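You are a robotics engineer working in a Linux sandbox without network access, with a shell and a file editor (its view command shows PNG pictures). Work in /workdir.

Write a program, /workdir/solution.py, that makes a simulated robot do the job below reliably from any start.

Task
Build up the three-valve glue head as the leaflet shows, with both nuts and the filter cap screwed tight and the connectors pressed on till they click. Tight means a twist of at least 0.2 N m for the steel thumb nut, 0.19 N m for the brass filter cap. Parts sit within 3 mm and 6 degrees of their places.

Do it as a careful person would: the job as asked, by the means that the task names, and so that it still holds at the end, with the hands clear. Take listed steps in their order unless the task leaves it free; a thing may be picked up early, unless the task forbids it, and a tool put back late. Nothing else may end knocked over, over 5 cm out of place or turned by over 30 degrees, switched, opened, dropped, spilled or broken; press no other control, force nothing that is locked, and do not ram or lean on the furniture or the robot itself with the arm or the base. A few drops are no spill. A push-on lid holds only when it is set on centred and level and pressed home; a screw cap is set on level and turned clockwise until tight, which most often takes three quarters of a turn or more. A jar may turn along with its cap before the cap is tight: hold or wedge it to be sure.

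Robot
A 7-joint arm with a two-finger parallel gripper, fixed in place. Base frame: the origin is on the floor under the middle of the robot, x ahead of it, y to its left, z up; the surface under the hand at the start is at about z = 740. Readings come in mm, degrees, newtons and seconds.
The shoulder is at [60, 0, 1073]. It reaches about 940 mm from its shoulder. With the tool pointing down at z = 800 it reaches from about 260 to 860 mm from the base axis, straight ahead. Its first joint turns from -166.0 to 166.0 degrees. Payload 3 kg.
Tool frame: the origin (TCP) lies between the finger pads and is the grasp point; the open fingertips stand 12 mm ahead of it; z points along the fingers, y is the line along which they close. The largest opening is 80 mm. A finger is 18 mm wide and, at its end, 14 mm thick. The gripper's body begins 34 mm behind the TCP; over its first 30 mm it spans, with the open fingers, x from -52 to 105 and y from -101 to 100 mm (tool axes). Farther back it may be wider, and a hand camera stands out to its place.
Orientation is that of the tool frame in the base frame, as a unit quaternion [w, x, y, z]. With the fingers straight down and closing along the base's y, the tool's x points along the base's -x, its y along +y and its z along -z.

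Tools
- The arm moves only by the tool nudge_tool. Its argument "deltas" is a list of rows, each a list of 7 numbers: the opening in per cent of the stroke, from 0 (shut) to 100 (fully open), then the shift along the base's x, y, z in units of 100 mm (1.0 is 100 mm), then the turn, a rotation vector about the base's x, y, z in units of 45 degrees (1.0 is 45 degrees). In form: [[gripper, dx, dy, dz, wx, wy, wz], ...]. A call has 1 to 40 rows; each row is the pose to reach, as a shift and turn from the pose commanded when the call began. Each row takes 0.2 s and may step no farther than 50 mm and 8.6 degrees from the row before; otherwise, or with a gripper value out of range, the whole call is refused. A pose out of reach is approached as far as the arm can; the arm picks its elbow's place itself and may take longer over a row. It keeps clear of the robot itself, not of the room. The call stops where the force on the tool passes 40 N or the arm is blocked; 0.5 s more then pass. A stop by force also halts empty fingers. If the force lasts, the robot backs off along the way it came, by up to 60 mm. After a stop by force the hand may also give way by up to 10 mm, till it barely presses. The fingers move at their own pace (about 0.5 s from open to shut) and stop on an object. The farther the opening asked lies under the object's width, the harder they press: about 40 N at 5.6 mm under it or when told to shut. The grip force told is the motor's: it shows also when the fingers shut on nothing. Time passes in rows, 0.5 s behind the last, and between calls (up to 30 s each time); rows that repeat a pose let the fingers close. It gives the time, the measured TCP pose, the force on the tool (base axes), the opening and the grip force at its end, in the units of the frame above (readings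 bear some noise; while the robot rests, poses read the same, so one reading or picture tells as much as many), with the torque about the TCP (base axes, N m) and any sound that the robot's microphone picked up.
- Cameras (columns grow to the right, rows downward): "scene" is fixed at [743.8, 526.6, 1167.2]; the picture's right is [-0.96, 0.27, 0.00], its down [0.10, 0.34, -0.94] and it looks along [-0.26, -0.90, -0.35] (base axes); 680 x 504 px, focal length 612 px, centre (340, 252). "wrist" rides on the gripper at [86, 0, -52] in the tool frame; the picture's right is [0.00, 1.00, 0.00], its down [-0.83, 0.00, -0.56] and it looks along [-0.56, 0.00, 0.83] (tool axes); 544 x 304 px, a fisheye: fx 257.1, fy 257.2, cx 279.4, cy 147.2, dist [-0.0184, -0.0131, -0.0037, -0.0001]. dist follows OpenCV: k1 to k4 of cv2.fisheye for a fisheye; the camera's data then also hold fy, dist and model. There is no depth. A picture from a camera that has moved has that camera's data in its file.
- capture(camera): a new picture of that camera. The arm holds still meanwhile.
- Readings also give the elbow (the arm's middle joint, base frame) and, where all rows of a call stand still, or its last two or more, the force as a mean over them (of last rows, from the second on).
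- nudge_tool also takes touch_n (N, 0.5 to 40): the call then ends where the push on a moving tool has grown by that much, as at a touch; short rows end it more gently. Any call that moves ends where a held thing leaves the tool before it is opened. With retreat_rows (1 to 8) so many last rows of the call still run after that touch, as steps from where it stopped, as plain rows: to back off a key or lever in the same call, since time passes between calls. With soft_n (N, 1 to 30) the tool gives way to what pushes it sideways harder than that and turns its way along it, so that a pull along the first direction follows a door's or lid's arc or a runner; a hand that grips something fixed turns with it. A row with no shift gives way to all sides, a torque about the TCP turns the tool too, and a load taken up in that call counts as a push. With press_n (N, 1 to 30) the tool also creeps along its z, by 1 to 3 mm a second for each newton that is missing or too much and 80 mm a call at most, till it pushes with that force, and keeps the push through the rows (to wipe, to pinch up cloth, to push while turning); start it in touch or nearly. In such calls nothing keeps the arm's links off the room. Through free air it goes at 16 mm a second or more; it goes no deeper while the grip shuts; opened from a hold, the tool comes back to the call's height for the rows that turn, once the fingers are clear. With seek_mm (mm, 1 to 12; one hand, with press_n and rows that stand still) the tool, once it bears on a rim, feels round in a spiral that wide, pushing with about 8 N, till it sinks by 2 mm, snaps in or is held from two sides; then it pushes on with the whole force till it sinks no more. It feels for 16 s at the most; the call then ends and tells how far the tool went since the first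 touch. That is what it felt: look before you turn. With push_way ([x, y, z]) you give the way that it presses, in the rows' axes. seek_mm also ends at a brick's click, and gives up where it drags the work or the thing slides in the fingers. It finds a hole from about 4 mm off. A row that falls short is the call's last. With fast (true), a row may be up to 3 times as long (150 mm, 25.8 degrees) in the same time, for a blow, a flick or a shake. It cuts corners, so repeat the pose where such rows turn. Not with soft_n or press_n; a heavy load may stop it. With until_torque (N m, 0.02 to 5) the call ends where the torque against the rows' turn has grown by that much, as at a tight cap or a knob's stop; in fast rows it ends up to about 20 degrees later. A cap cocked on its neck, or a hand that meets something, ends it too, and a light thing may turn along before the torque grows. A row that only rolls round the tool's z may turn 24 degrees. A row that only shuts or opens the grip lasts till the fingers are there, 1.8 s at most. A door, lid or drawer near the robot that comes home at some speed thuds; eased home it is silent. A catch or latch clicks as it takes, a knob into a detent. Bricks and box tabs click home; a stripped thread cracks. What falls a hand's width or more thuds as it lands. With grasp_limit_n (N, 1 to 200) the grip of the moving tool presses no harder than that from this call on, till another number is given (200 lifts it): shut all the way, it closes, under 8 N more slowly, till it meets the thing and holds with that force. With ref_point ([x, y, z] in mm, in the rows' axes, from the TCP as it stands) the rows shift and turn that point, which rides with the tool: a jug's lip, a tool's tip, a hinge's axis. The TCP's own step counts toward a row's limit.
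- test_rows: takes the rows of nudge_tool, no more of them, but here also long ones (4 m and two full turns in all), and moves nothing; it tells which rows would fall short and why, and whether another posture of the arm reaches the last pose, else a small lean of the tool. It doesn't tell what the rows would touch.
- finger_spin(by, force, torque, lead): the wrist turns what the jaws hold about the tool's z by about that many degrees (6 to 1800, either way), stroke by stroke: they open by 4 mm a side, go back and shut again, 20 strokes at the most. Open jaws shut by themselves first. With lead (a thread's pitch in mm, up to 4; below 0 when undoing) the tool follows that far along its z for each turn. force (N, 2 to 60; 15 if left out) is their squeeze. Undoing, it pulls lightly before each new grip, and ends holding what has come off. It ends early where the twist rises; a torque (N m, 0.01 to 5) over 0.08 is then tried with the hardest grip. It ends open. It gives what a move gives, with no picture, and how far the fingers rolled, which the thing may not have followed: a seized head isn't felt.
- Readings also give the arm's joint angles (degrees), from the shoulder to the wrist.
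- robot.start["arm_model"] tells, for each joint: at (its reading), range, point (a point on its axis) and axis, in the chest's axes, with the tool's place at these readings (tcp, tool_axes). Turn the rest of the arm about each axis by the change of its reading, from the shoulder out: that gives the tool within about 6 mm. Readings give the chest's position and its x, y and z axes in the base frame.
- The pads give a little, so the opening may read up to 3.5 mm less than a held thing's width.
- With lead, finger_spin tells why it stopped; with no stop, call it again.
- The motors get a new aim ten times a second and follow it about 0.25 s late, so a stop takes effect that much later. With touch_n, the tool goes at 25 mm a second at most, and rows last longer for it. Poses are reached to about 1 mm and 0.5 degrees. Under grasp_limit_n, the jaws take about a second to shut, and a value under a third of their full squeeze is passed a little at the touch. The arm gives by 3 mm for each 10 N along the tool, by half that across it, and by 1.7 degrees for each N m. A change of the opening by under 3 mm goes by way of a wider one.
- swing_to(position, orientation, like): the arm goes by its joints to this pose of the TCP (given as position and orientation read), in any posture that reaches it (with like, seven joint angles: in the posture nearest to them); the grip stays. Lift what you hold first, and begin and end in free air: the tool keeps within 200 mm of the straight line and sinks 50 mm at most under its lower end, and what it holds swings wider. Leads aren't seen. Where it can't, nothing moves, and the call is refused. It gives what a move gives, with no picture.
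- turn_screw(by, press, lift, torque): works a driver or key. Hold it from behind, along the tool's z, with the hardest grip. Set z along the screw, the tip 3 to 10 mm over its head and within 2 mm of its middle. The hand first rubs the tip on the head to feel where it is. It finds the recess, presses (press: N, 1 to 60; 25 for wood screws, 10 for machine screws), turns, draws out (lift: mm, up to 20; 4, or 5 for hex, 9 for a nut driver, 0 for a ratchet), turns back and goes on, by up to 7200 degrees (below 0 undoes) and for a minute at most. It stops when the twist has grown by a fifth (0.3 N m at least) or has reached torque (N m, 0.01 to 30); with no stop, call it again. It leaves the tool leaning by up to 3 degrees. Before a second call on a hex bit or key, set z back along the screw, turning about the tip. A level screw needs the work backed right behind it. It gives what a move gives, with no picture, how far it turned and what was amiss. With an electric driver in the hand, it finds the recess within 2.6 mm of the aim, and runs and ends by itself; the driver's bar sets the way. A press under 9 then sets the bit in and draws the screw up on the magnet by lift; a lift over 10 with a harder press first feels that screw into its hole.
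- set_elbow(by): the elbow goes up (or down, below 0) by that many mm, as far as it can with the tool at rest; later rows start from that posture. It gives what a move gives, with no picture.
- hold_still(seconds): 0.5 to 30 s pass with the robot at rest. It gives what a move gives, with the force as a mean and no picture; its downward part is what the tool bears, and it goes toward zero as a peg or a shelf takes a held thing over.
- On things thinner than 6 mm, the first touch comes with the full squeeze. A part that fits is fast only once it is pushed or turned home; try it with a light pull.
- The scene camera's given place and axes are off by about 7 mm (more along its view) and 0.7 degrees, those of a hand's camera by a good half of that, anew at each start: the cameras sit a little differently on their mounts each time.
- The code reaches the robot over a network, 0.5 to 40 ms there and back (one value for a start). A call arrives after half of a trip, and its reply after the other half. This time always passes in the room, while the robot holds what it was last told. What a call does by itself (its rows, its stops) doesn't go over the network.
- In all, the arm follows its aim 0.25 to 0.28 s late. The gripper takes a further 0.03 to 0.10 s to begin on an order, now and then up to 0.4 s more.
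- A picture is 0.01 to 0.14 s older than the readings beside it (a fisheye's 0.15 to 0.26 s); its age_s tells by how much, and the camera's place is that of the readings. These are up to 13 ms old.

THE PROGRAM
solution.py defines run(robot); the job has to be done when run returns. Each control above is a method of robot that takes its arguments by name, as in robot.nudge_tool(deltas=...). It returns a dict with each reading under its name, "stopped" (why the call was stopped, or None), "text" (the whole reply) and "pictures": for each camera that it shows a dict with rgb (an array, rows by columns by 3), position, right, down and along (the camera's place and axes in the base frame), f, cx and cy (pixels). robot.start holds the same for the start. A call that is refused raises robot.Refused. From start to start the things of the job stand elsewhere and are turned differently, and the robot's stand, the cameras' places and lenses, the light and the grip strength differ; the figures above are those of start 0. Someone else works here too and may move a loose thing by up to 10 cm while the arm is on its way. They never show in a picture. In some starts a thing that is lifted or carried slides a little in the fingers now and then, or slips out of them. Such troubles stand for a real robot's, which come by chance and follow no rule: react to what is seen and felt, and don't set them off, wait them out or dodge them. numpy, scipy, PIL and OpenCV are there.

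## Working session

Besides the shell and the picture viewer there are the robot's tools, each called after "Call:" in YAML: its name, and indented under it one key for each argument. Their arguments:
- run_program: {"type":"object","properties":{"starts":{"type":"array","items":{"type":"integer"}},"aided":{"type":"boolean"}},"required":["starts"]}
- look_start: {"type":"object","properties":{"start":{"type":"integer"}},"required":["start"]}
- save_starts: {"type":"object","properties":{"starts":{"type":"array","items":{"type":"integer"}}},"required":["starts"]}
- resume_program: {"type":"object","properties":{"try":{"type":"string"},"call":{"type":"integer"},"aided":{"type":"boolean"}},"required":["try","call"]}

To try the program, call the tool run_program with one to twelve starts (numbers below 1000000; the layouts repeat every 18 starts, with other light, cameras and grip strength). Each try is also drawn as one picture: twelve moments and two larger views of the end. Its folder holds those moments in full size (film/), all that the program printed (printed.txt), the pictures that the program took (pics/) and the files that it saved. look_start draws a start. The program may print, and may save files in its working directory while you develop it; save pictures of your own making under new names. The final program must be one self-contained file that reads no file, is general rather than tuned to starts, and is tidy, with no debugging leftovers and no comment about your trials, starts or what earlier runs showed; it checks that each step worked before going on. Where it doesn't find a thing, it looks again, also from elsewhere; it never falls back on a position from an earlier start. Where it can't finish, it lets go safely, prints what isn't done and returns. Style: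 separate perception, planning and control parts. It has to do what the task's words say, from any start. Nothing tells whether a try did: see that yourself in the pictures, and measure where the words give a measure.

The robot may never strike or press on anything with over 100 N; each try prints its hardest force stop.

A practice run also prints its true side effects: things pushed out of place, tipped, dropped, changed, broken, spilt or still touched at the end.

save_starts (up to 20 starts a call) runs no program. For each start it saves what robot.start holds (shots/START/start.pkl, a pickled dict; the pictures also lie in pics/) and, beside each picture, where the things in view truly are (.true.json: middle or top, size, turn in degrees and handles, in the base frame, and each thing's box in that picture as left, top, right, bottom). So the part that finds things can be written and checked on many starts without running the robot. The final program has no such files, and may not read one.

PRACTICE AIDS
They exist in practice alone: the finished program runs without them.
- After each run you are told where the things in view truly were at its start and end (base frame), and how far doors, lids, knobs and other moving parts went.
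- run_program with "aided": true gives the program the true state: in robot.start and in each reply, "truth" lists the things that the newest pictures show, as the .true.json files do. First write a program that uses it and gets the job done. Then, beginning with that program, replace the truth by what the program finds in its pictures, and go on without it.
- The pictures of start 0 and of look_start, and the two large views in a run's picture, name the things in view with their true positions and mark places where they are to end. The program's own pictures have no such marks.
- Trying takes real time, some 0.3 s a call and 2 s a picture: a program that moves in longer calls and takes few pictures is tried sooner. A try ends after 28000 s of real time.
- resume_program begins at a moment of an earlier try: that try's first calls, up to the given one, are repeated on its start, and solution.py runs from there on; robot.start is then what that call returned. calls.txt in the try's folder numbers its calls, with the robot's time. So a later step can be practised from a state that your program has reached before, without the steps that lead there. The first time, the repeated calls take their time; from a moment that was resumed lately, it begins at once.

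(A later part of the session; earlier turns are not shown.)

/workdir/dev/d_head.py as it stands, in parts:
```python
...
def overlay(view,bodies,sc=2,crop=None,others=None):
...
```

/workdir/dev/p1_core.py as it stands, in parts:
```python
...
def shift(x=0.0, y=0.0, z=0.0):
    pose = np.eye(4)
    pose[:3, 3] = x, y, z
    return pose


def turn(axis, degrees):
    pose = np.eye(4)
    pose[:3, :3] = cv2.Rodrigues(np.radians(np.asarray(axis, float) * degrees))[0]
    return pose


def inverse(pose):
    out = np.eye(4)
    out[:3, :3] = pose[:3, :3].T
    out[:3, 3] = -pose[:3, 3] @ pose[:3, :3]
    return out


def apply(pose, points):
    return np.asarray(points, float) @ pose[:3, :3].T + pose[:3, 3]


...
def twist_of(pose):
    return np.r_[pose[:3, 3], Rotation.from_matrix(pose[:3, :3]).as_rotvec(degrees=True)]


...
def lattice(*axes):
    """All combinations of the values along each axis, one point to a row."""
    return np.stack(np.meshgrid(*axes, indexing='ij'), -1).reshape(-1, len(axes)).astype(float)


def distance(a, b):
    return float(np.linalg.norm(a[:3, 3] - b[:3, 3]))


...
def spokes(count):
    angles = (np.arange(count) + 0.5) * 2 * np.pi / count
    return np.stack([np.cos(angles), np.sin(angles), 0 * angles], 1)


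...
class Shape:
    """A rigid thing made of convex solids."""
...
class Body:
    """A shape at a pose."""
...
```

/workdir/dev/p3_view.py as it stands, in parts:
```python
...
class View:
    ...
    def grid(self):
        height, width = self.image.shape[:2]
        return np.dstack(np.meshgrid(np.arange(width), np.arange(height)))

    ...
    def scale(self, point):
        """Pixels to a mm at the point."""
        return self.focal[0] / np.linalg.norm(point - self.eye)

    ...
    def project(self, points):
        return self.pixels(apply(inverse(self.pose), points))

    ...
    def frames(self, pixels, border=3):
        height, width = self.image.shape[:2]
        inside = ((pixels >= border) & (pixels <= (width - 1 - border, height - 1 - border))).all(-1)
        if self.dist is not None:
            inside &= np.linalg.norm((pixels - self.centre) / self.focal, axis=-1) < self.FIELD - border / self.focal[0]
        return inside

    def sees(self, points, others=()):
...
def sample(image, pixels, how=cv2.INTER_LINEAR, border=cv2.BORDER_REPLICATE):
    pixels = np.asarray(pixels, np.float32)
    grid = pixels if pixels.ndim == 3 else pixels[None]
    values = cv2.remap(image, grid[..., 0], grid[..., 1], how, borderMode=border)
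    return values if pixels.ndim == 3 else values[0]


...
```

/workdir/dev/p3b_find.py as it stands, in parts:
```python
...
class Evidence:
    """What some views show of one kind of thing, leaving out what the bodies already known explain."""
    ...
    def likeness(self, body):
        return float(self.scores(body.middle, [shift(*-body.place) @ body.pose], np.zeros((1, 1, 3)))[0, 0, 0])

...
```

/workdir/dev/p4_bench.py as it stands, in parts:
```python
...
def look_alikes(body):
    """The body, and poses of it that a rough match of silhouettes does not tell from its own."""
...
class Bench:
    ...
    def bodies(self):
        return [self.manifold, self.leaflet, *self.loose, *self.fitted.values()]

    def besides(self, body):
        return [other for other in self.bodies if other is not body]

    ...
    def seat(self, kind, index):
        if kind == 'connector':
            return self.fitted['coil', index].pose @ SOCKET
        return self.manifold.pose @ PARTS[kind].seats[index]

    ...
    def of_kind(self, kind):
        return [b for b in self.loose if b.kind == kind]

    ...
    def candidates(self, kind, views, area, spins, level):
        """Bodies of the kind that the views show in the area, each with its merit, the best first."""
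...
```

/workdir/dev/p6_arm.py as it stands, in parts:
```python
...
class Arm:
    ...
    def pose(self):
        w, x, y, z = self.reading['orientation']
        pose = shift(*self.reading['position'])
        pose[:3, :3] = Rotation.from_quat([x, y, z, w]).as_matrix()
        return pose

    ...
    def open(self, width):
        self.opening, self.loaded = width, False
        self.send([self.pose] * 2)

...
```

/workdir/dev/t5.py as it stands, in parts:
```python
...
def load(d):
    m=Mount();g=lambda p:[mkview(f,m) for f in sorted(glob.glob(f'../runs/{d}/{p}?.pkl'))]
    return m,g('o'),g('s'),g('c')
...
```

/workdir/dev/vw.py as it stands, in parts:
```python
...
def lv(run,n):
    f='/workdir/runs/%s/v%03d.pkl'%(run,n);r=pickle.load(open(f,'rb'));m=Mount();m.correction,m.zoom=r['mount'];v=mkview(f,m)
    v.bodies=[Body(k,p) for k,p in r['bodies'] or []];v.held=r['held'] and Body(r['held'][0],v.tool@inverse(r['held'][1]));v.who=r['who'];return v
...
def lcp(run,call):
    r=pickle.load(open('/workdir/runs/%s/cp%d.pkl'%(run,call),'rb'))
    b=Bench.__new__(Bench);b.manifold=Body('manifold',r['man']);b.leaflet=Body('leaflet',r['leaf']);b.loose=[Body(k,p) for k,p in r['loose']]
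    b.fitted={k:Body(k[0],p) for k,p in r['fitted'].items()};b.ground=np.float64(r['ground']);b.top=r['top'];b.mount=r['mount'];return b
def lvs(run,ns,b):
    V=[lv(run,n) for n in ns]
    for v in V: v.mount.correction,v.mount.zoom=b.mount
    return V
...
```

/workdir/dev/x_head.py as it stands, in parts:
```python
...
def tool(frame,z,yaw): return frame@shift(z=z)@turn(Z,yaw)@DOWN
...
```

View /workdir/view/m.png

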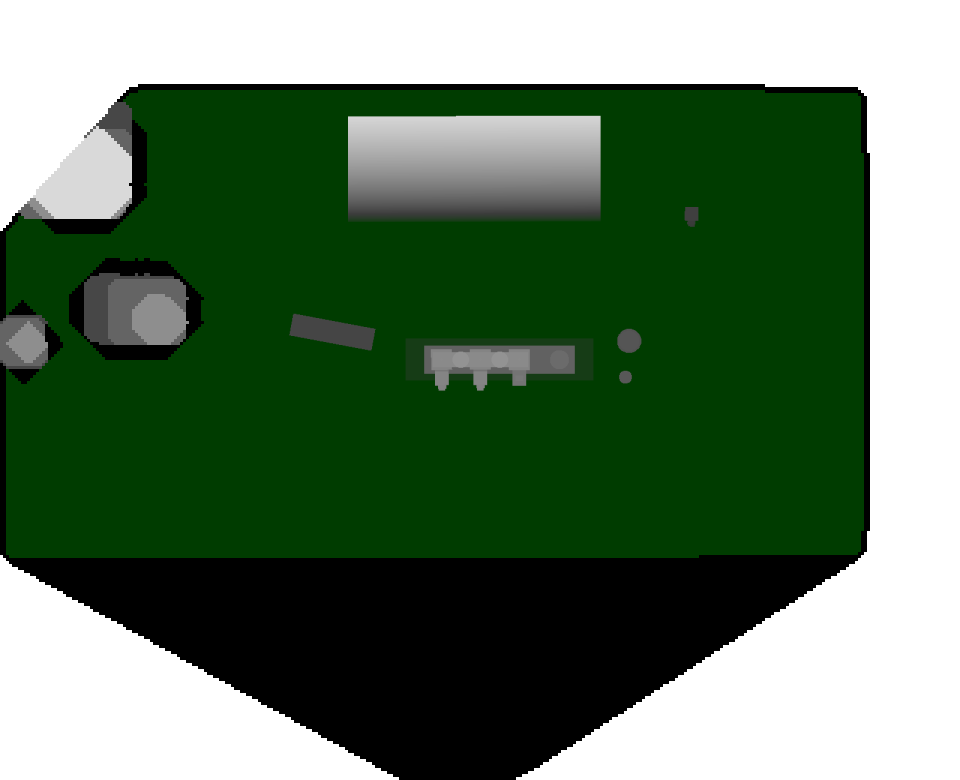

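```bash
cd /workdir/dev; cat > t13.py <<'E'
__name__='x';exec(open('vw.py').read())
def test(run,cp,ns,near):
    b=lcp(run,cp);V=lvs(run,ns,b)
    c=min(b.of_kind('connector'),key=lambda x:np.linalg.norm(apply(inverse(b.manifold.pose),x.place)[:2]-near))
    out=[]
    for x in look_alikes(c):
        s=fit(x,V,(5,5,0,0,0,10),b.besides(c),off=4);l=Evidence('connector',V,b.besides(c)).likeness(x)
        g=apply(x.pose@GLAND,np.vstack([r*spokes(8)+z*Z for r,z in((3,20.6),(5.2,18),(6.6,14))]))
        d=np.concatenate([sample(v.image,v.project(g[v.sees(g,[x])]),) .reshape(-1,3).mean(1) if v.sees(g,[x]).any() else [] for v in V])
        out.append('%.2f/%.2f d%3.0f(%d)'%(s,l,np.median(d) if len(d) else -1,len(d)))
    print(run,ns,out)
test('023_start24',447,[65],(479,6))
test('023_start24',447,[72],(263,-126))
for n in ([69],[70],[71],[69,70,71]): test('023_start24',523,n,(467,9))
test('023_start24',447,range(3,17),(479,6))
test('023_start24',447,range(3,17),(263,-126))
test('023_start26',501,range(3,17),(352,237))
test('023_start26',501,range(3,17),(378,48))
b=lcp('023_start0',33);V=lvs('023_start0',range(3,17),b)
C=b.candidates('rack',V,(b.manifold.pose,540,340),[np.eye(4)],TABLE);print([(round(m,2),np.round(x.place)) for m,x in C])
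r=C[0][1];print(fit(r,V,ON_LEVEL,b.bodies),Evidence('rack',V,b.bodies).likeness(r))
ims=[overlay(v,[r],2,(r.middle,75),b.bodies) for v in V if v.frames(v.project(r.middle),10)][:8];grid(ims,4)
r=pickle.load(open('/workdir/shots/0/start.pkl','rb'));print(r['arm_model'])
E
python3 t13.py; grep -h "check_hold" ../runs/023_start2*/log.txt | awk '{$1="";$2="";$3="";$4="";$5="";print}' | cut -c1-110 | head -60
```

```text
023_start24 [65] ['0.39/0.78 d 11(16)', '0.39/0.63 d 67(12)', '0.47/0.73 d 36(2)', '0.39/0.63 d 71(12)']
023_start24 [72] ['0.47/0.81 d  6(17)', '0.40/0.69 d 68(12)', '0.46/0.74 d101(2)', '0.40/0.64 d 92(13)']
023_start24 [69] ['0.82/0.82 d 34(13)', '0.64/0.59 d 75(17)', '0.64/0.66 d 53(18)', '0.63/0.60 d 58(11)']
023_start24 [70] ['0.74/0.85 d 28(12)', '0.62/0.61 d 59(14)', '0.67/0.69 d 40(18)', '0.61/0.62 d 55(14)']
023_start24 [71] ['0.80/0.83 d 33(13)', '0.66/0.62 d 68(11)', '0.66/0.66 d 52(18)', '0.65/0.61 d 69(17)']
023_start24 [69, 70, 71] ['0.74/0.84 d 34(38)', '0.59/0.60 d 65(42)', '0.59/0.66 d 46(54)', '0.58/0.61 d 59(42)']
023_start24 range(3, 17) ['0.75/0.78 d 84(9)', '0.69/0.74 d 74(36)', '0.73/0.80 d 17(90)', '0.65/0.73 d 77(91)']
023_start24 range(3, 17) ['0.77/0.82 d 28(41)', '0.68/0.71 d 77(65)', '0.63/0.72 d 54(116)', '0.64/0.69 d 76(122)']
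023_start26 range(3, 17) ['0.65/0.64 d 35(93)', '0.65/0.62 d106(6)', '0.61/0.60 d113(24)', '0.53/0.61 d 75(109)']
023_start26 range(3, 17) ['0.77/0.77 d 37(62)', '0.73/0.65 d 53(10)', '0.62/0.60 d 96(71)', '0.57/0.63 d 70(121)']
[(0.44, array([ 753., -240.,  740.])), (0.32, array([ 759., -232.,  740.])), (0.29, array([ 765., -223.,  740.])), (0.26, array([ 750., -246.,  740.])), (0.22, array([ 744., -255.,  740.]))]
0.7803055912068432 0.5637669647301281
{'at': [-5.7, -11.94, -1.92, 120.97, -0.42, 70.96, -7.45], 'range': [[-164.0, 164.0], [-99.0, 99.0], [-164.0, 164.0], [6.0, 174.0], [-164.0, 164.0], [-33.0, 179.0], [-209.0, 119.0]], 'point': [[60.0, 0.0, 0.0], [60.0, 0.0, 0.0], [-5.0, 6.5, 309.2], [75.0, -4.3, 326.2], [461.5, -55.4, 279.0], [461.5, -55.4, 279.0], [548.8, -66.8, 172.0]], 'axis': [[0.0, 0.0, 1.0], [0.0994, 0.995, 0.0], [-0.2058, 0.0206, 0.9784], [0.132, 0.9912, 0.0069], [0.9373, -0.1226, -0.3261], [0.1296, 0.9916, 0.0], [0.0001, 0.0, -1.0]], 'slides': [False, False, False, False, False, False, False], 'tcp': [548.8, -66.8, 72.0], 'tool_axes': [[-1.0, 0.0, -0.0001], [0.0, 1.0, 0.0], [0.0001, 0.0, -1.0]]}
     seal share 0.60 [-0.3 1.2 -0.2 0.9 -0.2 -0. ] truth-seen [-0.1 -1.2 -0. ] tilt 0 dyaw 0
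     seal share 0.55 [-0.7 0.4 0.3 -0.6 0.1 0. ] truth-seen [-0.3 -0.5 0.1] tilt 0 dyaw 0
     seal share 0.57 [ 0.3 1. 0.5 -0.2 -0. -0. ] truth-seen [-0.5 1.1 0.2] tilt 0 dyaw 0
     plunger share 0.66 [-2.3 0.9 1.5 0.3 2. -0. ] truth-seen [ 1.5 1.6 -1.1] tilt 0 dyaw 0
     plunger share 0.46 [ 2.4 -0.7 -0.6 -0.5 -3. -0. ] truth-seen [-0.1 -0.8 0.9] tilt 0 dyaw 0
     plunger share 0.48 [-2.2 0.7 0.6 0.2 2.3 0. ] truth-seen [1.2 0.3 0.2] tilt 0 dyaw 0
     tube share 0.63 [-0.6 -0.1 0.7 -0.4 0.1 0. ] truth-seen [ 1.1 0.3 -0.2] tilt 1 dyaw -0
     tube share 0.63 [-0.1 0.4 0.3 0.6 -0.4 0. ] truth-seen [ 0.4 -0.5 -0.2] tilt 0 dyaw -0
     tube share 0.59 [ 1.6 1.5 -0.8 1.6 -2.3 -0. ] truth-seen [-0.3 -0.7 0.5] tilt 0 dyaw 0
     coil share 0.43 [-1.9 -1.2 -2.6 -0. -0.3 -0. ] truth-seen [ 1.1 -1.8 1.1] tilt 2 dyaw -5
     coil share 0.67 [-0.9 -1. -0.3 -0. 0.7 -0. ] truth-seen [ 1.2 -0.4 -0.8] tilt 0 dyaw 0
     coil share 0.71 [ 0.1 -0.7 0.4 -0. 0.4 0. ] truth-seen [ 0.6 -0.2 -0.2] tilt 0 dyaw -0
     coil share 0.68 [ 1.3 -0. 0.4 -0. -0.7 0. ] truth-seen [-0.3 0.8 -0.5] tilt 0 dyaw -0
     bar share 0.57 [-0.4 0.3 -1. -0. -1.5 0.3] truth-seen [ 1.3 -0.3 1.8] tilt 0 dyaw -0
     nut share 0.65 [ 0.5 0.6 0.5 0. -0.1 -0. ]
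     nut share 0.75 [-0.6 0.5 0.7 -0.5 0.5 -0. ]
     connector share 0.51 [ 0.2 1.7 0.5 2.9 -0. -0. ] truth-seen [ 153.9 -215.9 -103.9] tilt 0 dyaw -166
     connector share 0.41 [-0.2 1.6 -0.6 4.1 -0. -0. ] truth-seen [ 155. -217.3 -101.8] tilt 0 dyaw -166
     connector share 0.41 [ 0. -1.2 1.6 0.9 -0. -0. ] truth-seen [ 156.7 -216.3 -103.9] tilt 0 dyaw -166
     connector share 0.58 [ 0.1 1.6 -5.1 -0.2 0. 0. ] truth-seen [-1.1 0.4 0.2] tilt 1 dyaw 0
     connector share 0.64 [-0. -1.1 1.9 2.9 -0. 0. ] truth-seen [ 2.1 0. -25.1] tilt 0 dyaw 0
     connector share 0.63 [-0.3 1.1 1. 2.7 -0. 0. ] truth-seen [ 0.5 -0.9 -26.3] tilt 3 dyaw -3
     connector share 0.58 [ 0.1 1.6 0.3 4.5 -0. 0. ] truth-seen [ -0.7 -0.2 -26.4] tilt 3 dyaw -5
     connector share 0.67 [-0.1 -0. 2. 4.6 0. -0. ] truth-seen [ 2.4 0.9 -25.1] tilt 0 dyaw -1
     connector share 0.58 [ 0.1 0.8 1.4 3.1 0. -0. ] truth-seen [ -0. -1.7 -26.5] tilt 3 dyaw -3
     connector share 0.58 [-0.1 1.5 0.3 3.1 0. -0. ] truth-seen [ -1.2 -2. -27.4] tilt 2 dyaw -5
     connector share 0.60 [-0.1 -0.7 1.1 2.4 0. -0. ] truth-seen [ 1.9 -0.7 -25.7] tilt 0 dyaw -4
     connector share 0.64 [ 0.1 0.7 1.4 5.4 0. -0. ] truth-seen [ 0.3 0.1 -25.4] tilt 0 dyaw -4
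     connector share 0.67 [ 0. -1.5 -1.1 -4.6 -0. 0. ] truth-seen [ 0.4 0.3 -25.8] tilt 2 dyaw -3
     connector share 0.62 [-0.1 -0.2 1.2 3.7 -0. 0. ] truth-seen [ 1.7 -0.6 -24.7] tilt 0 dyaw -4
     connector share 0.65 [ 0.3 -0.7 1.3 1.6 -0. 0. ] truth-seen [ 0.2 -0.3 -26.2] tilt 0 dyaw -3
     connector share 0.56 [ 0.1 -0.7 0.7 1. -0. 0. ] truth-seen [ 0.8 -1. -27.3] tilt 2 dyaw -3
     connector share 0.62 [ 0.2 -0.9 1.6 2.9 -0. 0. ] truth-seen [ 1.8 0. -25.1] tilt 0 dyaw -3
     connector share 0.67 [ 0.1 -0.3 1.2 2.5 -0. 0. ] truth-seen [ 0.3 1.3 -26.2] tilt 1 dyaw -3
     connector share 0.61 [ 0.1 -1.1 1.3 0.6 0. 0. ] truth-seen [ 0.8 1.4 -27.7] tilt 2 dyaw -1
     connector share 0.71 [ 0.3 -1. 0.6 0.6 -0. 0. ] truth-seen [ 1.3 -0.4 -24.9] tilt 2 dyaw 1
     connector share 0.64 [ 0.1 0.1 1.8 5. 0. -0. ] truth-seen [ 1.6 -0.7 -24.8] tilt 0 dyaw 1
     connector share 0.53 [-0.3 0.3 1.6 3.8 0. -0. ] truth-seen [ 0.9 -1.4 -27.3] tilt 1 dyaw -3
     seal share 0.53 [ 0.2 1.4 -0. -0.1 0.1 -0. ] truth-seen [ 0. -1.2 0.4] tilt 1 dyaw 0
     seal share 0.57 [-0.3 0.6 0.1 -0.9 0.2 0. ] truth-seen [-0.2 -0.5 0.6] tilt 0 dyaw -0
     seal share 0.57 [ 0.9 0.9 0.3 -0.1 0.4 0. ] truth-seen [-0.6 -1. 0.1] tilt 1 dyaw -0
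     plunger share 0.66 [-1.8 1.2 1. 0.4 2.3 0. ] truth-seen [ 1.8 1.1 -0.2] tilt 0 dyaw 0
     plunger share 0.56 [-2. 1.2 1.3 0.6 2.3 -0. ] truth-seen [ 1.7 1.3 -0.6] tilt 0 dyaw -0
     plunger share 0.53 [-1.4 0.8 1.1 0.5 1.5 0. ] truth-seen [ 0.8 0.9 -0.6] tilt 0 dyaw -0
     tube share 0.59 [-0.7 0.1 0.2 -1.3 1.3 -0. ] truth-seen [-0.4 -0.4 0. ] tilt 0 dyaw 0
     tube share 0.60 [-0.7 -0. 0.6 -1.1 0.8 0. ] truth-seen [-0.6 -1. -0.4] tilt 0 dyaw 0
     tube share 0.63 [ 1.3 0.1 -0.4 -0.2 -0.4 0. ] truth-seen [-0. -1.3 -0.1] tilt 0 dyaw -0
     coil share 0.29 [ 5. -0.8 1.1 -0. -7.3 0. ] truth-seen [ 0.4 -0.2 -1. ] tilt 17 dyaw -0
     coil share 0.63 [ 0.9 -0.3 -0.1 -0. -0.5 0. ] truth-seen [ 0.3 0.6 -0.2] tilt 0 dyaw 0
     coil share 0.72 [ 0.1 -0.7 0.3 -0. 0.4 -0. ] truth-seen [ 0.6 -0.5 -0.6] tilt 0 dyaw 0
     bar share 0.81 [-0.1 0.9 0.5 0. -0.1 -0.3] truth-seen [1.3 0.1 0.2] tilt 0 dyaw 0
     nut share 0.71 [-0.4 0.6 0.8 -0.5 0.7 -0. ]
     nut share 0.76 [-0.4 0.6 0.6 -0.3 0.7 0. ]
     connector share 0.54 [ 0. 0.7 -0.2 2.1 0. 0. ] truth-seen [-0.4 0.4 0.2] tilt 0 dyaw 0
     connector share 0.58 [-0.3 -1.2 -0.6 -1.3 0. -0. ] truth-seen [ 1.5 64.5 -22.6] tilt 0 dyaw 1
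```

View /workdir/view/m.png

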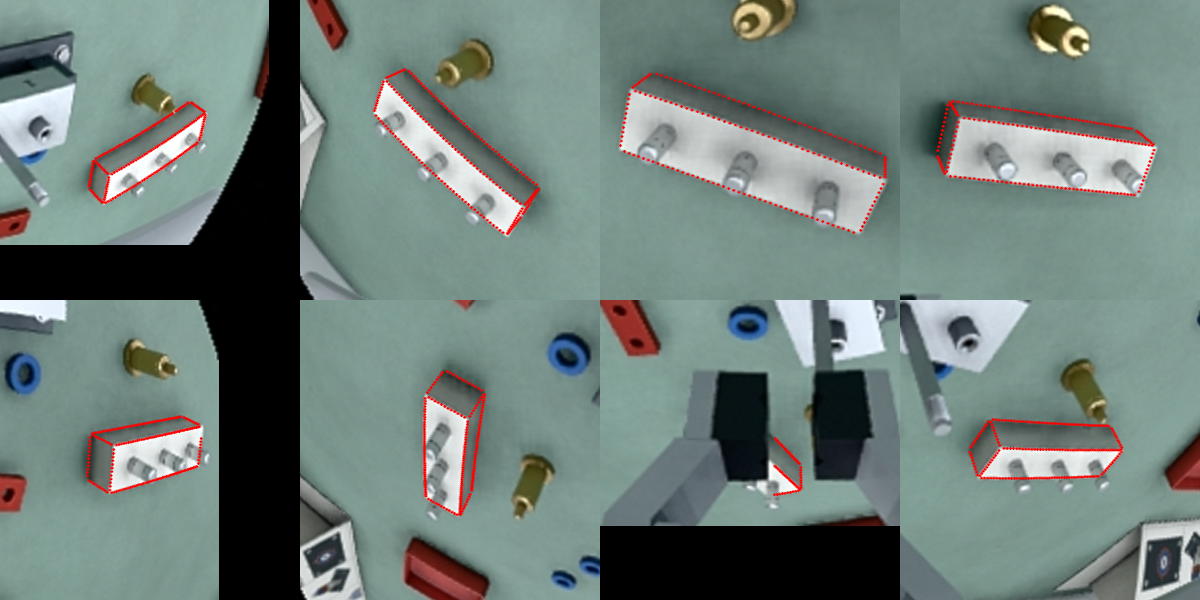

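```bash
cd /workdir/runs; sed -n 379,400p 023_start26/log.txt | cut -c1-220; grep -n -A26 "PLAN coil" 023_start24/log.txt | head -52 | cut -c1-220
```

```text
[ 232  286s] PLAN coil at [347. -17.  17.] tilt 0: roll   -2 lean  0 op 50 c   1 -> roll  -87 lean  0 op 42 c   3 seat
[ 233  287s]    follow<travel<take           n15 p[358.1 -26.4  81.3] q7 -32 F[-0. -1.  0.] Tz 0.00 w 27.2 g 0 t 378  
[ 234  288s]    open<take                    n2  p[358.  -26.4  81.3] q7 -32 F[-0.  0. -0.] Tz 0.02 w 50.4 g 0 t 379  
[ 235  288s]   view v067 take
[ 235  288s]   refit confirm<take coil share 0.63 [ 0.7  0.5 -0.   0.  -0.  -0.3] truth-seen [-0.3 -0.4 -0. ] tilt 0 dyaw 0
[ 235  288s]   likeness 0.71
[ 236  289s]    approach<take                n6  p[357.8 -24.1  37.5] q7 -33 F[-1.  0. -0.] Tz 0.01 w 50.4 g 0 t 381 {'touch_n': 8} 
[ 237  290s]    move<approach<take           n3  p[358.1 -24.9  32.1] q7 -33 F[ 0.  0. -1.] Tz -0.02 w 50.4 g 0 t 382 {'touch_n': 8} 
[ 238  290s]    squeeze<take                 n2  p[358.2 -24.9  32.3] q7 -33 F[-0.  0.  0.] Tz 0.02 w 34.1 g 37 t 384 {'grasp_limit_n': 35.0} 
[ 239  294s]    follow<travel<seat           n27 p[-65.4  -0.3 151.2] q7 -101 F[ 0.  0. -1.] Tz -0.01 w 34.1 g 36 t 390  
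[ 240  294s]   view v068 seat
[ 240  294s]   refit check_hold<seat coil share 0.29 [ 5.  -0.8  1.1 -0.  -7.3  0. ] truth-seen [ 0.4 -0.2 -1. ] tilt 17 dyaw -0
[ 241  296s]    move<insert<seat             n4  p[-65.3   0.4 138.8] q7 -102 F[-0.  1.  0.] Tz -0.03 w 34.1 g 37 t 391 {'touch_n': 8} 
[ 242  297s]    move<insert<seat             n12 p[-66.   -0.1 137.8] q7 -102 F[-0. -0. -1.] Tz 0.01 w 34.1 g 36 t 392 {'touch_n': 8} stopped in row 3: force changed by as much as was asked
[ 243  319s]    insert<seat                  n2  p[-62.6  -0.5 102.2] q7 -106 F[-0.  1.  6.] Tz -0.01 w 34.1 g 36 t 407 {'press_n': 10, 'seek_mm': 4, 'push_way': [0, 0, -1]} the tool went since the first touch: [-1.4, -3
[ 244  321s]    move<unload<let_go<seat      n4  p[-62.7  -0.7 102.9] q7 -106 F[ 0.  0. -1.] Tz 0.01 w 34.1 g 36 t 408  
[ 245  321s]    open<let_go<seat             n2  p[-62.7  -0.7 103. ] q7 -106 F[-0. -0. -0.] Tz -0.01 w 42.0 g 0 t 409  
[ 246  322s]    move<rise<let_go<seat        n5  p[-62.8  -1.  153.1] q7 -100 F[0. 0. 0.] Tz 0.01 w 42.0 g 0 t 411  
[ 247  323s]   view v069 inspect<seat
[ 247  323s]   refit inspect<seat coil share 0.75 [-0.  -0.4  0.2  0.5  0.8  0.8] truth-seen [-0.1 -0.5 -0.2] tilt 0 dyaw 0
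[ 247  323s] CHECKPOINT coil 1
[ 247  323s] PLAN coil at [ 216. -101.   17.] tilt 0: roll  -93 lean  0 op 50 c   1 -> roll   86 lean  0 op 42 c   9 seat
231:[ 169  235s] PLAN coil at [236. -37.  17.] tilt 0: roll -109 lean  0 op 50 c   2 -> roll  -72 lean  0 op 42 c   1 seat
232-[ 170  236s]    follow<travel<take           n9  p[235.2 -25.   82.1] q7 -93 F[ 0. -1. -0.] Tz 0.00 w 27.5 g 0 t 291  
233-[ 171  236s]    open<take                    n2  p[235.1 -25.   82.1] q7 -93 F[ 0. -0.  0.] Tz 0.01 w 50.3 g 0 t 292  
234-[ 172  237s]   view v044 take
235-[ 172  237s]   refit confirm<take coil share 0.64 [-0.6 -0.2  0.   0.  -0.  -0.2] truth-seen [ 1.1 -0.3 -0. ] tilt 0 dyaw 0
236-[ 172  237s]   likeness 0.58
237-[ 173  238s]    approach<take                n6  p[234.7 -24.1  36.5] q7 -90 F[-0. -0. -1.] Tz -0.03 w 50.3 g 0 t 295 {'touch_n': 8} 
238-[ 174  238s]    move<approach<take           n3  p[234.  -25.1  31.8] q7 -89 F[ 0. -0. -0.] Tz 0.01 w 50.3 g 0 t 296 {'touch_n': 8} 
239-[ 175  240s]    squeeze<take                 n2  p[234.4 -24.8  32. ] q7 -89 F[0. 0. 0.] Tz -0.01 w 33.8 g 36 t 298 {'grasp_limit_n': 35.0} 
240-[ 176  242s]    follow<travel<seat           n22 p[-66.1   0.6 150.4] q7 -58 F[ 0.  0. -2.] Tz 0.01 w 33.6 g 35 t 303  
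241-[ 177  243s]   view v045 seat
242-[ 177  243s]   refit check_hold<seat coil share 0.43 [-1.9 -1.2 -2.6 -0.  -0.3 -0. ] truth-seen [ 1.1 -1.8  1.1] tilt 2 dyaw -5
243-[ 178  244s]    move<insert<seat             n3  p[-62.5  -0.2 142.1] q7 -58 F[ 0. -0. -1.] Tz -0.02 w 33.6 g 36 t 304 {'touch_n': 8} 
244-[ 179  244s]    move<settle<insert<seat      n2  p[-62.2  -0.3 140.9] q7 -58 F[ 0.  0. -1.] Tz 0.02 w 33.6 g 35 t 305  
245-[ 180  245s]    move<settle<insert<seat      n2  p[-63.3  -0.  141.3] q7 -57 F[-0. -0. -2.] Tz 0.00 w 33.6 g 35 t 306  
246-[ 181  248s]    move<insert<seat             n12 p[-62.8  -0.  105.6] q7 -55 F[-1.  1.  1.] Tz 0.03 w 33.5 g 35 t 309 {'touch_n': 8} stopped in row 11: force changed by as much as was asked
247-[ 182  249s]    unload<let_go<seat           n3  p[-62.7  -0.1 105.6] q7 -55 F[ 0. -0.  0.] Tz -0.02 w 33.5 g 35 t 310  
248-[ 183  249s]    open<let_go<seat             n2  p[-62.7  -0.1 105.6] q7 -55 F[-0. -0. -0.] Tz 0.01 w 42.7 g 0 t 311  
249-[ 184  250s]    move<rise<let_go<seat        n5  p[-63.1   0.6 156. ] q7 -59 F[-0.  0.  0.] Tz 0.00 w 42.7 g 0 t 313  
250-[ 185  250s]   view v046 inspect<seat
251-[ 185  250s]   refit inspect<seat coil share 0.74 [ 0.7 -0.5  0.3  0.1  0.2 -3.7] truth-seen [-0.1  0.1 -0.3] tilt 0 dyaw -0
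252-[ 185  250s] TROUBLE coil 0 it does not sit right
253-[ 186  251s]    move<rise<recover            n2  p[-62.6  -0.  180.7] q7 -61 F[-1. -1.  0.] Tz 0.00 w 42.7 g 0 t 314 {'touch_n': 15} 
254-[ 186  251s] CHECKPOINT coil 0
255:[ 186  251s] PLAN coil at [-65. -13.  87.] tilt 0: roll  -68 lean  0 op 50 c   1 -> roll  -72 lean  0 op 42 c   0 seat
256-[ 187  252s]    follow<travel<take           n3  p[-64.4  -0.  152.8] q7 -54 F[ 1. -0. -0.] Tz -0.01 w 42.7 g 0 t 316  
257-[ 188  252s]    open<take                    n2  p[-64.4  -0.  152.8] q7 -54 F[-0. -0.  0.] Tz 0.00 w 50.5 g 0 t 317  
258-[ 189  253s]   view v047 take
259-[ 189  253s]   refit confirm<take coil share 0.73 [-0.  -0.5  0.   0.  -0.  -0.1] truth-seen [ 0.4  0.  -0.3] tilt 0 dyaw -0
260-[ 189  253s]   likeness 0.36
261-[ 190  254s]    approach<take                n6  p[-63.8  -1.4 106.7] q7 -51 F[0. 0. 0.] Tz 0.01 w 50.5 g 0 t 320 {'touch_n': 8} 
262-[ 191  255s]    move<approach<take           n3  p[-64.3  -0.6 101.6] q7 -50 F[ 0.  0. -1.] Tz -0.01 w 50.5 g 0 t 321 {'touch_n': 8} 
263-[ 192  256s]    squeeze<take                 n2  p[-64.3  -0.6 101.5] q7 -50 F[ 0.  0. -0.] Tz -0.02 w 33.6 g 36 t 322 {'grasp_limit_n': 35.0} 
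264-[ 193  257s]    follow<travel<seat           n6  p[-64.9   0.2 150.3] q7 -58 F[ 0. -0. -1.] Tz -0.01 w 33.6 g 36 t 324  
265-[ 194  258s]   view v048 seat
266-[ 194  258s]   refit check_hold<seat coil share 0.67 [-0.9 -1.  -0.3 -0.   0.7 -0. ] truth-seen [ 1.2 -0.4 -0.8] tilt 0 dyaw 0
267-[ 195  259s]    move<insert<seat             n4  p[-64.9  -0.  138.1] q7 -57 F[-0.  0. -1.] Tz 0.02 w 33.6 g 36 t 325 {'touch_n': 8} 
268-[ 196  261s]    move<insert<seat             n12 p[-66.1  -0.4 101.7] q7 -54 F[-1.  1.  0.] Tz 0.00 w 33.6 g 36 t 328 {'touch_n': 8} stopped in row 11: force changed by as much as was asked
269-[ 197  262s]    unload<let_go<seat           n3  p[-66.   -0.4 101.7] q7 -54 F[-0.  0.  0.] Tz -0.03 w 33.6 g 36 t 329  
270-[ 198  263s]    open<let_go<seat             n2  p[-66.   -0.4 101.7] q7 -54 F[ 0.  0. -0.] Tz 0.00 w 41.7 g 0 t 330  
271-[ 199  263s]    move<rise<let_go<seat        n5  p[-65.4  -0.3 151.7] q7 -58 F[0. 0. 1.] Tz 0.01 w 41.7 g 0 t 332  
272-[ 200  264s]   view v049 inspect<seat
273-[ 200  264s]   refit inspect<seat coil share 0.71 [-0.5 -1.   0.3  0.3 -0.2 -0.9] truth-seen [ 0.6  0.5 -0.3] tilt 0 dyaw 1
274-[ 200  264s] CHECKPOINT coil 1
275:[ 200  264s] PLAN coil at [ 492. -123.   17.] tilt 0: roll    8 lean  0 op 50 c   2 -> roll  -78 lean  0 op 42 c   3 seat
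276-[ 201  266s]    follow<travel<take           n20 p[ 500.3 -134.    81.2] q7 7 F[-0. -1.  0.] Tz 0.01 w 41.7 g 0 t 337  
277-[ 202  266s]    open<take                    n2  p[ 500.2 -134.    81.2] q7 7 F[0. 0. 0.] Tz 0.00 w 49.6 g 0 t 338  
278-[ 203  267s]   view v050 take
279-[ 203  267s]   refit confirm<take coil share 0.65 [-0.5 -0.1  0.  -0.   0.   0.5] truth-seen [ 0.1  0.8 -0. ] tilt 0 dyaw -0
280-[ 203  267s]   likeness 0.69
281-[ 204  268s]    approach<take                n6  p[ 500.1 -133.    38. ] q7 6 F[-0. -1. -1.] Tz 0.01 w 49.6 g 0 t 341 {'touch_n': 8} 
282-[ 205  268s]    move<approach<take           n4  p[ 500.6 -132.3   31.6] q7 6 F[ 1.  1. -0.] Tz 0.01 w 49.6 g 0 t 342 {'touch_n': 8} 
```

```bash
cd /workdir/dev; cat > t14.py <<'E'
__name__='x';exec(open('vw.py').read())
def search(v):
    body=v.held;res=[]
    for dx,dz,pitch in lattice((-4,0,4),(0,5,10),range(-24,25,8)):
        f=v.tool@shift(dx,0,dz)@turn(Y,pitch)
        t=Body(body.kind,f@inverse(v.tool)@body.pose)
        s=fit(t,[v],(2,0.5,2,0.1,4,0.1),v.bodies,off=3,frame=f)
        res.append((s,t))
    res.sort(key=lambda r:-r[0]);out=[]
    for s,t in res:
        tw=twist_of(inverse(v.tool)@t.pose@inverse(body.pose)@v.tool)
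        if all(np.abs(tw-o[1]).max()>2 for o in out): out.append((s,tw,t))
    return out
ims=[]
for run,n in (('023_start26',68),('023_start24',45),('023_start24',73),('023_start24',48)):
    v=lv(run,n);t0=time.time();o=search(v);print(run,n,v.held.kind,'%.1fs'%(time.time()-t0))
    for s,tw,t in o[:4]: print('   %.2f'%s,np.round(tw,1),'lik %.2f'%Evidence(t.kind,[v],[]).likeness(t))
    T=min([t for t in v.truth if v.held.kind in t['name']],key=lambda t:np.linalg.norm(t['centre']-v.held.middle));print('   truth',np.round(apply(inverse(v.tool),T['centre']),1),T['tilt'],'model',np.round(apply(inverse(v.tool),v.held.middle),1))
    ims+=[overlay(v,[b],1.5,(v.held.middle,100),v.bodies+[b]) for b in (v.held,o[0][2])]
grid(ims,4)
E
python3 t14.py
```

```text
023_start26 68 coil 0.7s
   0.67 [-2.   0.8  0.4 -0.1 16.4  0. ] lik 0.71
   0.33 [-2.8 -0.   2.5 -0.  11.2  0. ] lik 0.72
   0.31 [ 0.5  0.9  0.5 -0.  11.9  0. ] lik 0.69
   0.30 [-2.3 -0.3  3.5 -0.   6.9  0. ] lik 0.71
   truth [ 3.3 13.2 15.2] 17 model [ 0.3 12.9 15.3]
023_start24 45 coil 0.7s
   0.42 [-2.3  1.2  2.7 -0.   0.4  0. ] lik 0.59
   0.37 [-5.3  0.5  4.5  0.  -0.2  0. ] lik 0.59
   0.34 [-5.2  1.1  2.3 -0.   7.9  0. ] lik 0.58
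   0.34 [ 1.5  1.   0.7 -0.   2.3  0. ] lik 0.52
   truth [-0.2 13.1 16.4] 2 model [ 0.1 12.9 15. ]
023_start24 73 connector 0.5s
   0.63 [  0.6  -0.2   0.8   0.  -19.9  -0. ] lik 0.30
   0.63 [-2.3 -0.2  6.1  0.  -3.9 -0. ] lik 0.46
   0.57 [-2.4 -0.1  5.5 -0.   0.2 -0. ] lik 0.49
   0.57 [  1.7  -0.2  -0.2  -0.  -14.4   0. ] lik 0.28
   truth [ 4.   0.2 13. ] 1 model [ 4.6 -0.   8.1]
023_start24 48 coil 0.7s
   0.68 [-0.6  1.   0.4 -0.1 -0.7  0. ] lik 0.67
   0.56 [-1.2  0.7  0.  -0.   2.7 -0. ] lik 0.63
   0.43 [ 1.8  0.9 -0.2  0.  -5.9 -0. ] lik 0.65
   0.40 [-2.6  0.6  0.1 -0.   8.3  0. ] lik 0.66
   truth [-0.2 12.8 15.2] 0 model [ 0.1 12.9 14.2]
```

View /workdir/view/m.png

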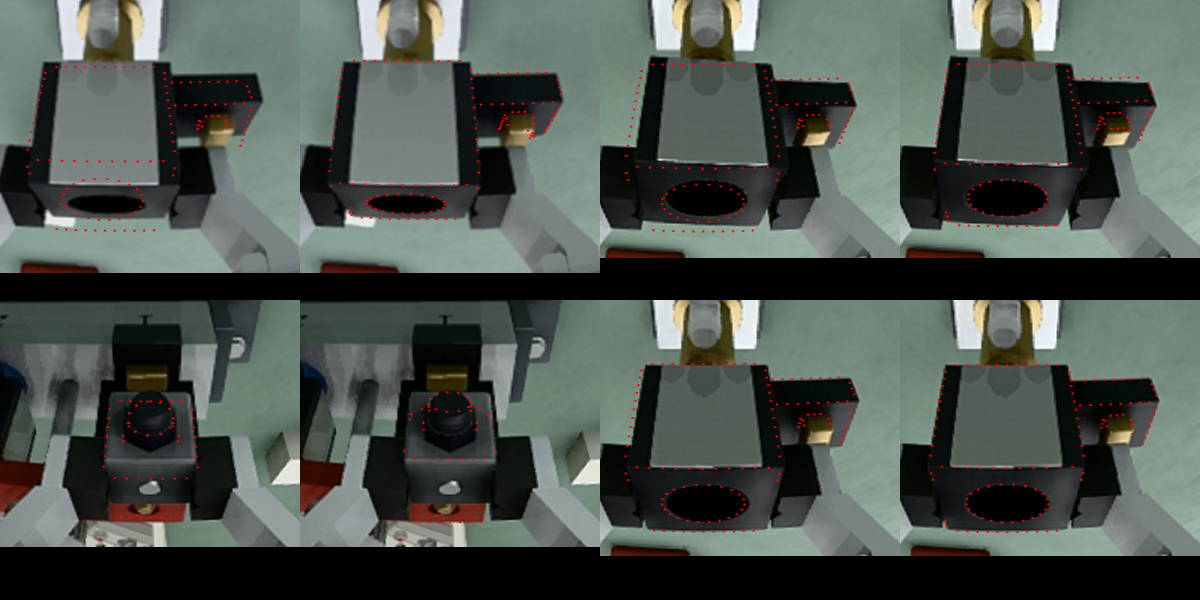

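```bash
cd /workdir/dev; cat > t15.py <<'E'
__name__='x';exec(open('vw.py').read())
for s in range(18):
    T={}
    for f in glob.glob('/workdir/shots/%d/pics/*.true.json'%s):
        for t in json.load(open(f))['things']: T[t['name'],tuple(t['centre'])]=t
    d=sorted((np.hypot(t['centre'][0]-60,t['centre'][1]),t['name'].split()[-1]) for t in T.values())
    print(s,len(T),[(round(a),n) for a,n in d[:2]],[(round(a),n) for a,n in d[-3:]])
ims=[]
for run,n in (('023_start24',73),('023_start24',74),('023_start24',72),('023_start24',69),('023_start24',66),('023_start24',70)):
    v=lv(run,n);c=v.held.middle if v.held else apply(v.tool,(0,0,55)) if n not in(69,70) else apply(v.bodies[0].pose,(467,9,12))
    h=45 if v.held else 32 if n not in (69,70) else 22
    im=overlay(v,[],400/2/h,(c,h),[]);ims.append(np.uint8(255*(im/255.)**.55))
grid(ims,3)
E
python3 t15.py
```

```text
0 16 [(415, 'tube'), (454, 'screen')] [(731, 'coil'), (732, 'needle'), (748, 'needle')]
1 16 [(441, 'connector'), (470, 'seal')] [(778, 'tube'), (866, 'seal'), (873, 'seal')]
2 16 [(367, 'coil'), (423, 'connector')] [(763, 'tube'), (769, 'tube'), (788, 'seal')]
3 16 [(558, 'coil'), (565, 'connector')] [(872, 'tube'), (881, 'coil'), (883, 'tube')]
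4 16 [(359, 'coil'), (407, 'seal')] [(717, 'needle'), (738, 'needle'), (795, 'connector')]
5 16 [(373, 'connector'), (414, 'coil')] [(734, 'screen'), (743, 'seal'), (816, 'tube')]
6 16 [(368, 'tube'), (402, 'seal')] [(753, 'needle'), (781, 'needle'), (791, 'tube')]
7 16 [(373, 'tube'), (389, 'bar')] [(670, 'connector'), (736, 'tube'), (814, 'tube')]
8 16 [(300, 'tube'), (448, 'seal')] [(785, 'coil'), (850, 'tube'), (860, 'connector')]
9 16 [(328, 'coil'), (389, 'seal')] [(659, 'bar'), (707, 'tube'), (737, 'seal')]
10 16 [(434, 'seal'), (457, 'screen')] [(731, 'coil'), (802, 'tube'), (864, 'coil')]
11 16 [(384, 'seal'), (435, 'screen')] [(729, 'seal'), (810, 'coil'), (847, 'seal')]
12 16 [(401, 'tube'), (443, 'tube')] [(770, 'seal'), (805, 'connector'), (859, 'seal')]
13 16 [(418, 'coil'), (431, 'tube')] [(754, 'needle'), (760, 'coil'), (775, 'needle')]
14 16 [(361, 'seal'), (365, 'coil')] [(723, 'tube'), (742, 'coil'), (804, 'screen')]
15 16 [(381, 'coil'), (421, 'tube')] [(726, 'coil'), (748, 'tube'), (874, 'seal')]
16 16 [(522, 'connector'), (523, 'seal')] [(784, 'needle'), (815, 'needle'), (816, 'tube')]
17 16 [(433, 'coil'), (462, 'coil')] [(792, 'seal'), (830, 'tube'), (836, 'connector')]
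```

View /workdir/view/m.png

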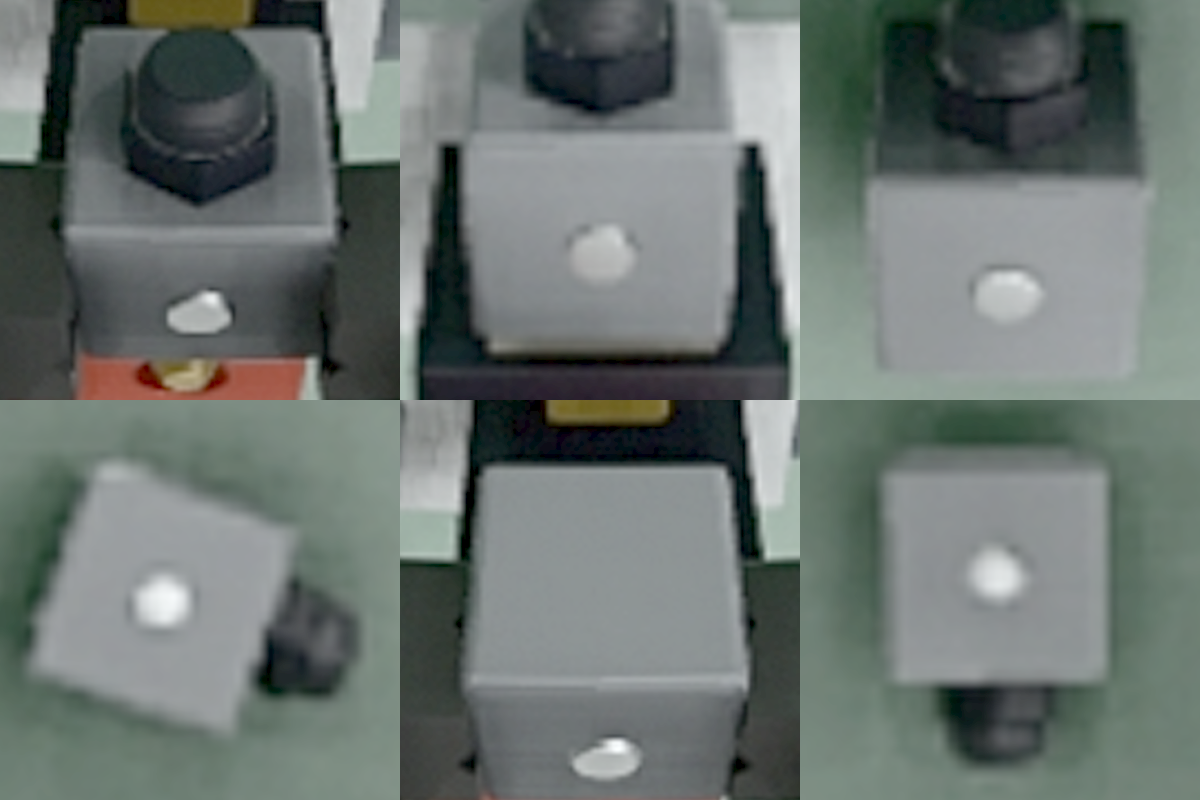

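```bash
cd /workdir/dev; cat > t16.py <<'E'
__name__='x';exec(open('vw.py').read())
from scipy.optimize import minimize
def shape(p):
    w,h,gz,af,l1,r1,l2,r2,l3,rs=p
    G=shift(z=gz)@turn(X,90)
    return Shape(box(-w,w,-w,w,0,h),rim(rs,h+.3),*[box(-af,af,-af*.577,af*.577,w,l1,frame=G@turn(Z,a),edges='top' if False else 'all') for a in (0,60,120)],rod(r1,l1,l2,G,rims=(False,False)),rod(r2,l2,l3,G,rims=(False,True),sides=False))
def shape2(p):
    w,h,gz,af,l1,r1,l2,r2,l3,rs=p
    G=shift(z=gz)@turn(X,90)
    return Shape(box(-w,w,-w,w,0,h),rim(rs,h+.3),rod(af,w,l1,G,rims=(True,True)),rod(r1,l1,l2,G,rims=(False,False)),rod(r2,l2,l3,G,rims=(False,True),sides=False))
sets=[]
b=lcp('023_start24',523)
c=min(b.of_kind('connector'),key=lambda x:np.linalg.norm(apply(inverse(b.manifold.pose),x.place)[:2]-(467,9)))
sets.append((c.pose,lvs('023_start24',[69,70,71],b),(2,2,0,0,0,3),[]))
v=lv('023_start24',72);c=min([x for x in v.bodies if x.kind=='connector'],key=lambda x:distance(x.pose,v.tool));sets.append((c.pose,[v],(2,2,0,0,0,3),[]))
v=lv('023_start24',73);sets.append((shift(z=-5)@v.held.pose,[v],(1,1,.5,.5,.5,1),[]))
b2=lcp('023_start24',447);v=lv('023_start24',74);sets.append((b2.seat('connector',0),[v,lv('023_start24',75)],(1,1,0.2,0.2,0.2,2),b2.bodies))
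for n in range(90,125):
    try: v=lv('023_start26',n)
    except Exception: break
    if v.held and v.held.kind=='connector': sets.append((v.held.pose,[v],(1,1,.5,.5,.5,1),[]));print(n)
def score(S,show=False):
    out=[];ims=[]
    for pose,V,d,o in sets:
        t=Body('connector',pose,S);out.append(fit(t,V,d,o,off=2))
        if show: ims+=[np.uint8(255*(overlay(v,[t],300/2/(18*v.scale(t.middle)),(t.middle,18*v.scale(t.middle)),[t])/255.)**.6) for v in V[:2]]
    if show: grid(ims,4)
    return np.array(out)
print('old',score(SHAPES['connector']))
for f,p in ((shape,[10.7,23.9,14,5.5,14.7,5,18.5,4.1,20.5,2.7]),(shape2,[10.7,23.9,14,5.9,14.7,5,18.5,4.1,20.5,2.7])):
    p=np.array(p);best=score(f(p)).mean()
    for step in (.5,.25,.25,.1):
        for i in range(len(p)):
            for s in (1,-1):
                while True:
                    q=p.copy();q[i]+=s*step;m=score(f(q)).mean()
                    if m>best+.001: p,best=q,m
                    else: break
    print(f.__name__,p,score(f(p),True))
E
python3 t16.py
```

```text
93
old [0.74 0.47 0.52 0.6  0.54]
shape [10.7  24.05 14.25  6.   16.45  6.   18.5   4.2  20.5   2.2 ] [0.73 0.46 0.62 0.62 0.61]
shape2 [10.7  24.05 14.25  6.15 16.2   5.9  18.5   4.1  20.5   2.2 ] [0.75 0.48 0.59 0.63 0.61]
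```

View /workdir/view/m.png

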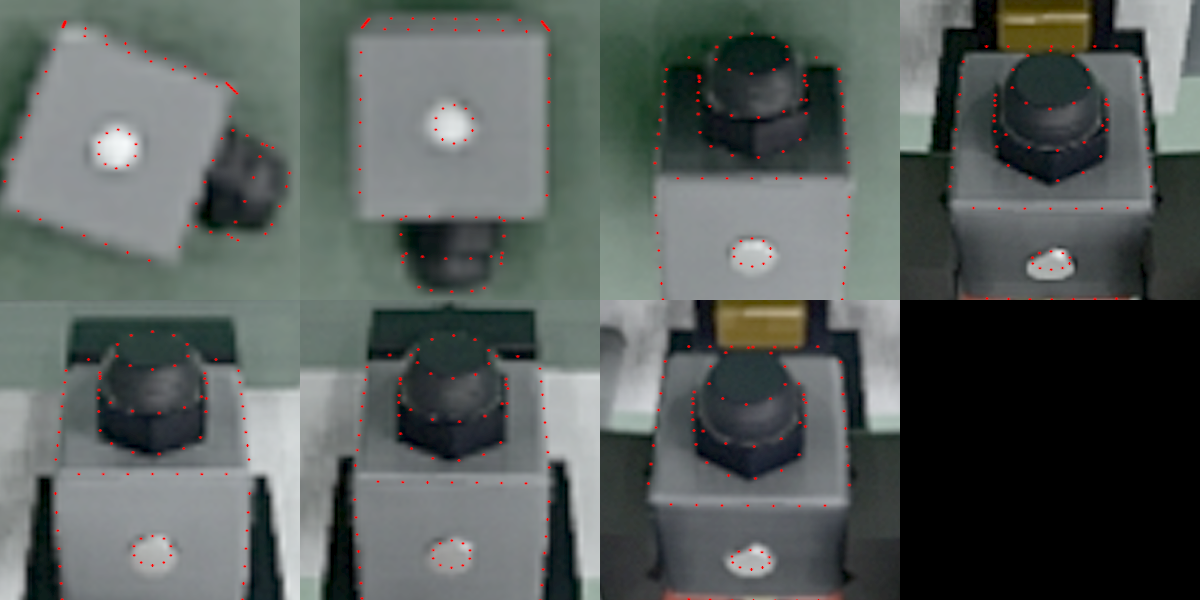

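```bash
cd /workdir/dev; python3 - <<'E'
s=open('t16.py').read()
s=s.replace("""def shape2(p):
    w,h,gz,af,l1,r1,l2,r2,l3,rs=p""","""def shape2(p):
    w,h,gz,af,l1,r1,l2,r2,l3,rs,z0,wy,hs=p""").replace("return Shape(box(-w,w,-w,w,0,h),rim(rs,h+.3),rod(af","return Shape(box(-w,w,-wy,wy,z0,h),rim(rs,h+hs),rod(af")
s=s.replace("((shape,[10.7,23.9,14,5.5,14.7,5,18.5,4.1,20.5,2.7]),(shape2,[10.7,23.9,14,5.9,14.7,5,18.5,4.1,20.5,2.7]))","((shape2,[10.8,24.,14,6.1,15,5.4,18.5,4.1,20.5,2.5,1.,10.7,.5]),)")
open('t16.py','w').write(s)
E
python3 t16.py
```

```text
93
old [0.74 0.47 0.52 0.6  0.54]
shape2 [10.8  23.5  13.85  6.2  16.5   5.9  19.5   4.1  20.75  2.5   1.   10.7   1.45] [0.72 0.53 0.73 0.66 0.71]
```

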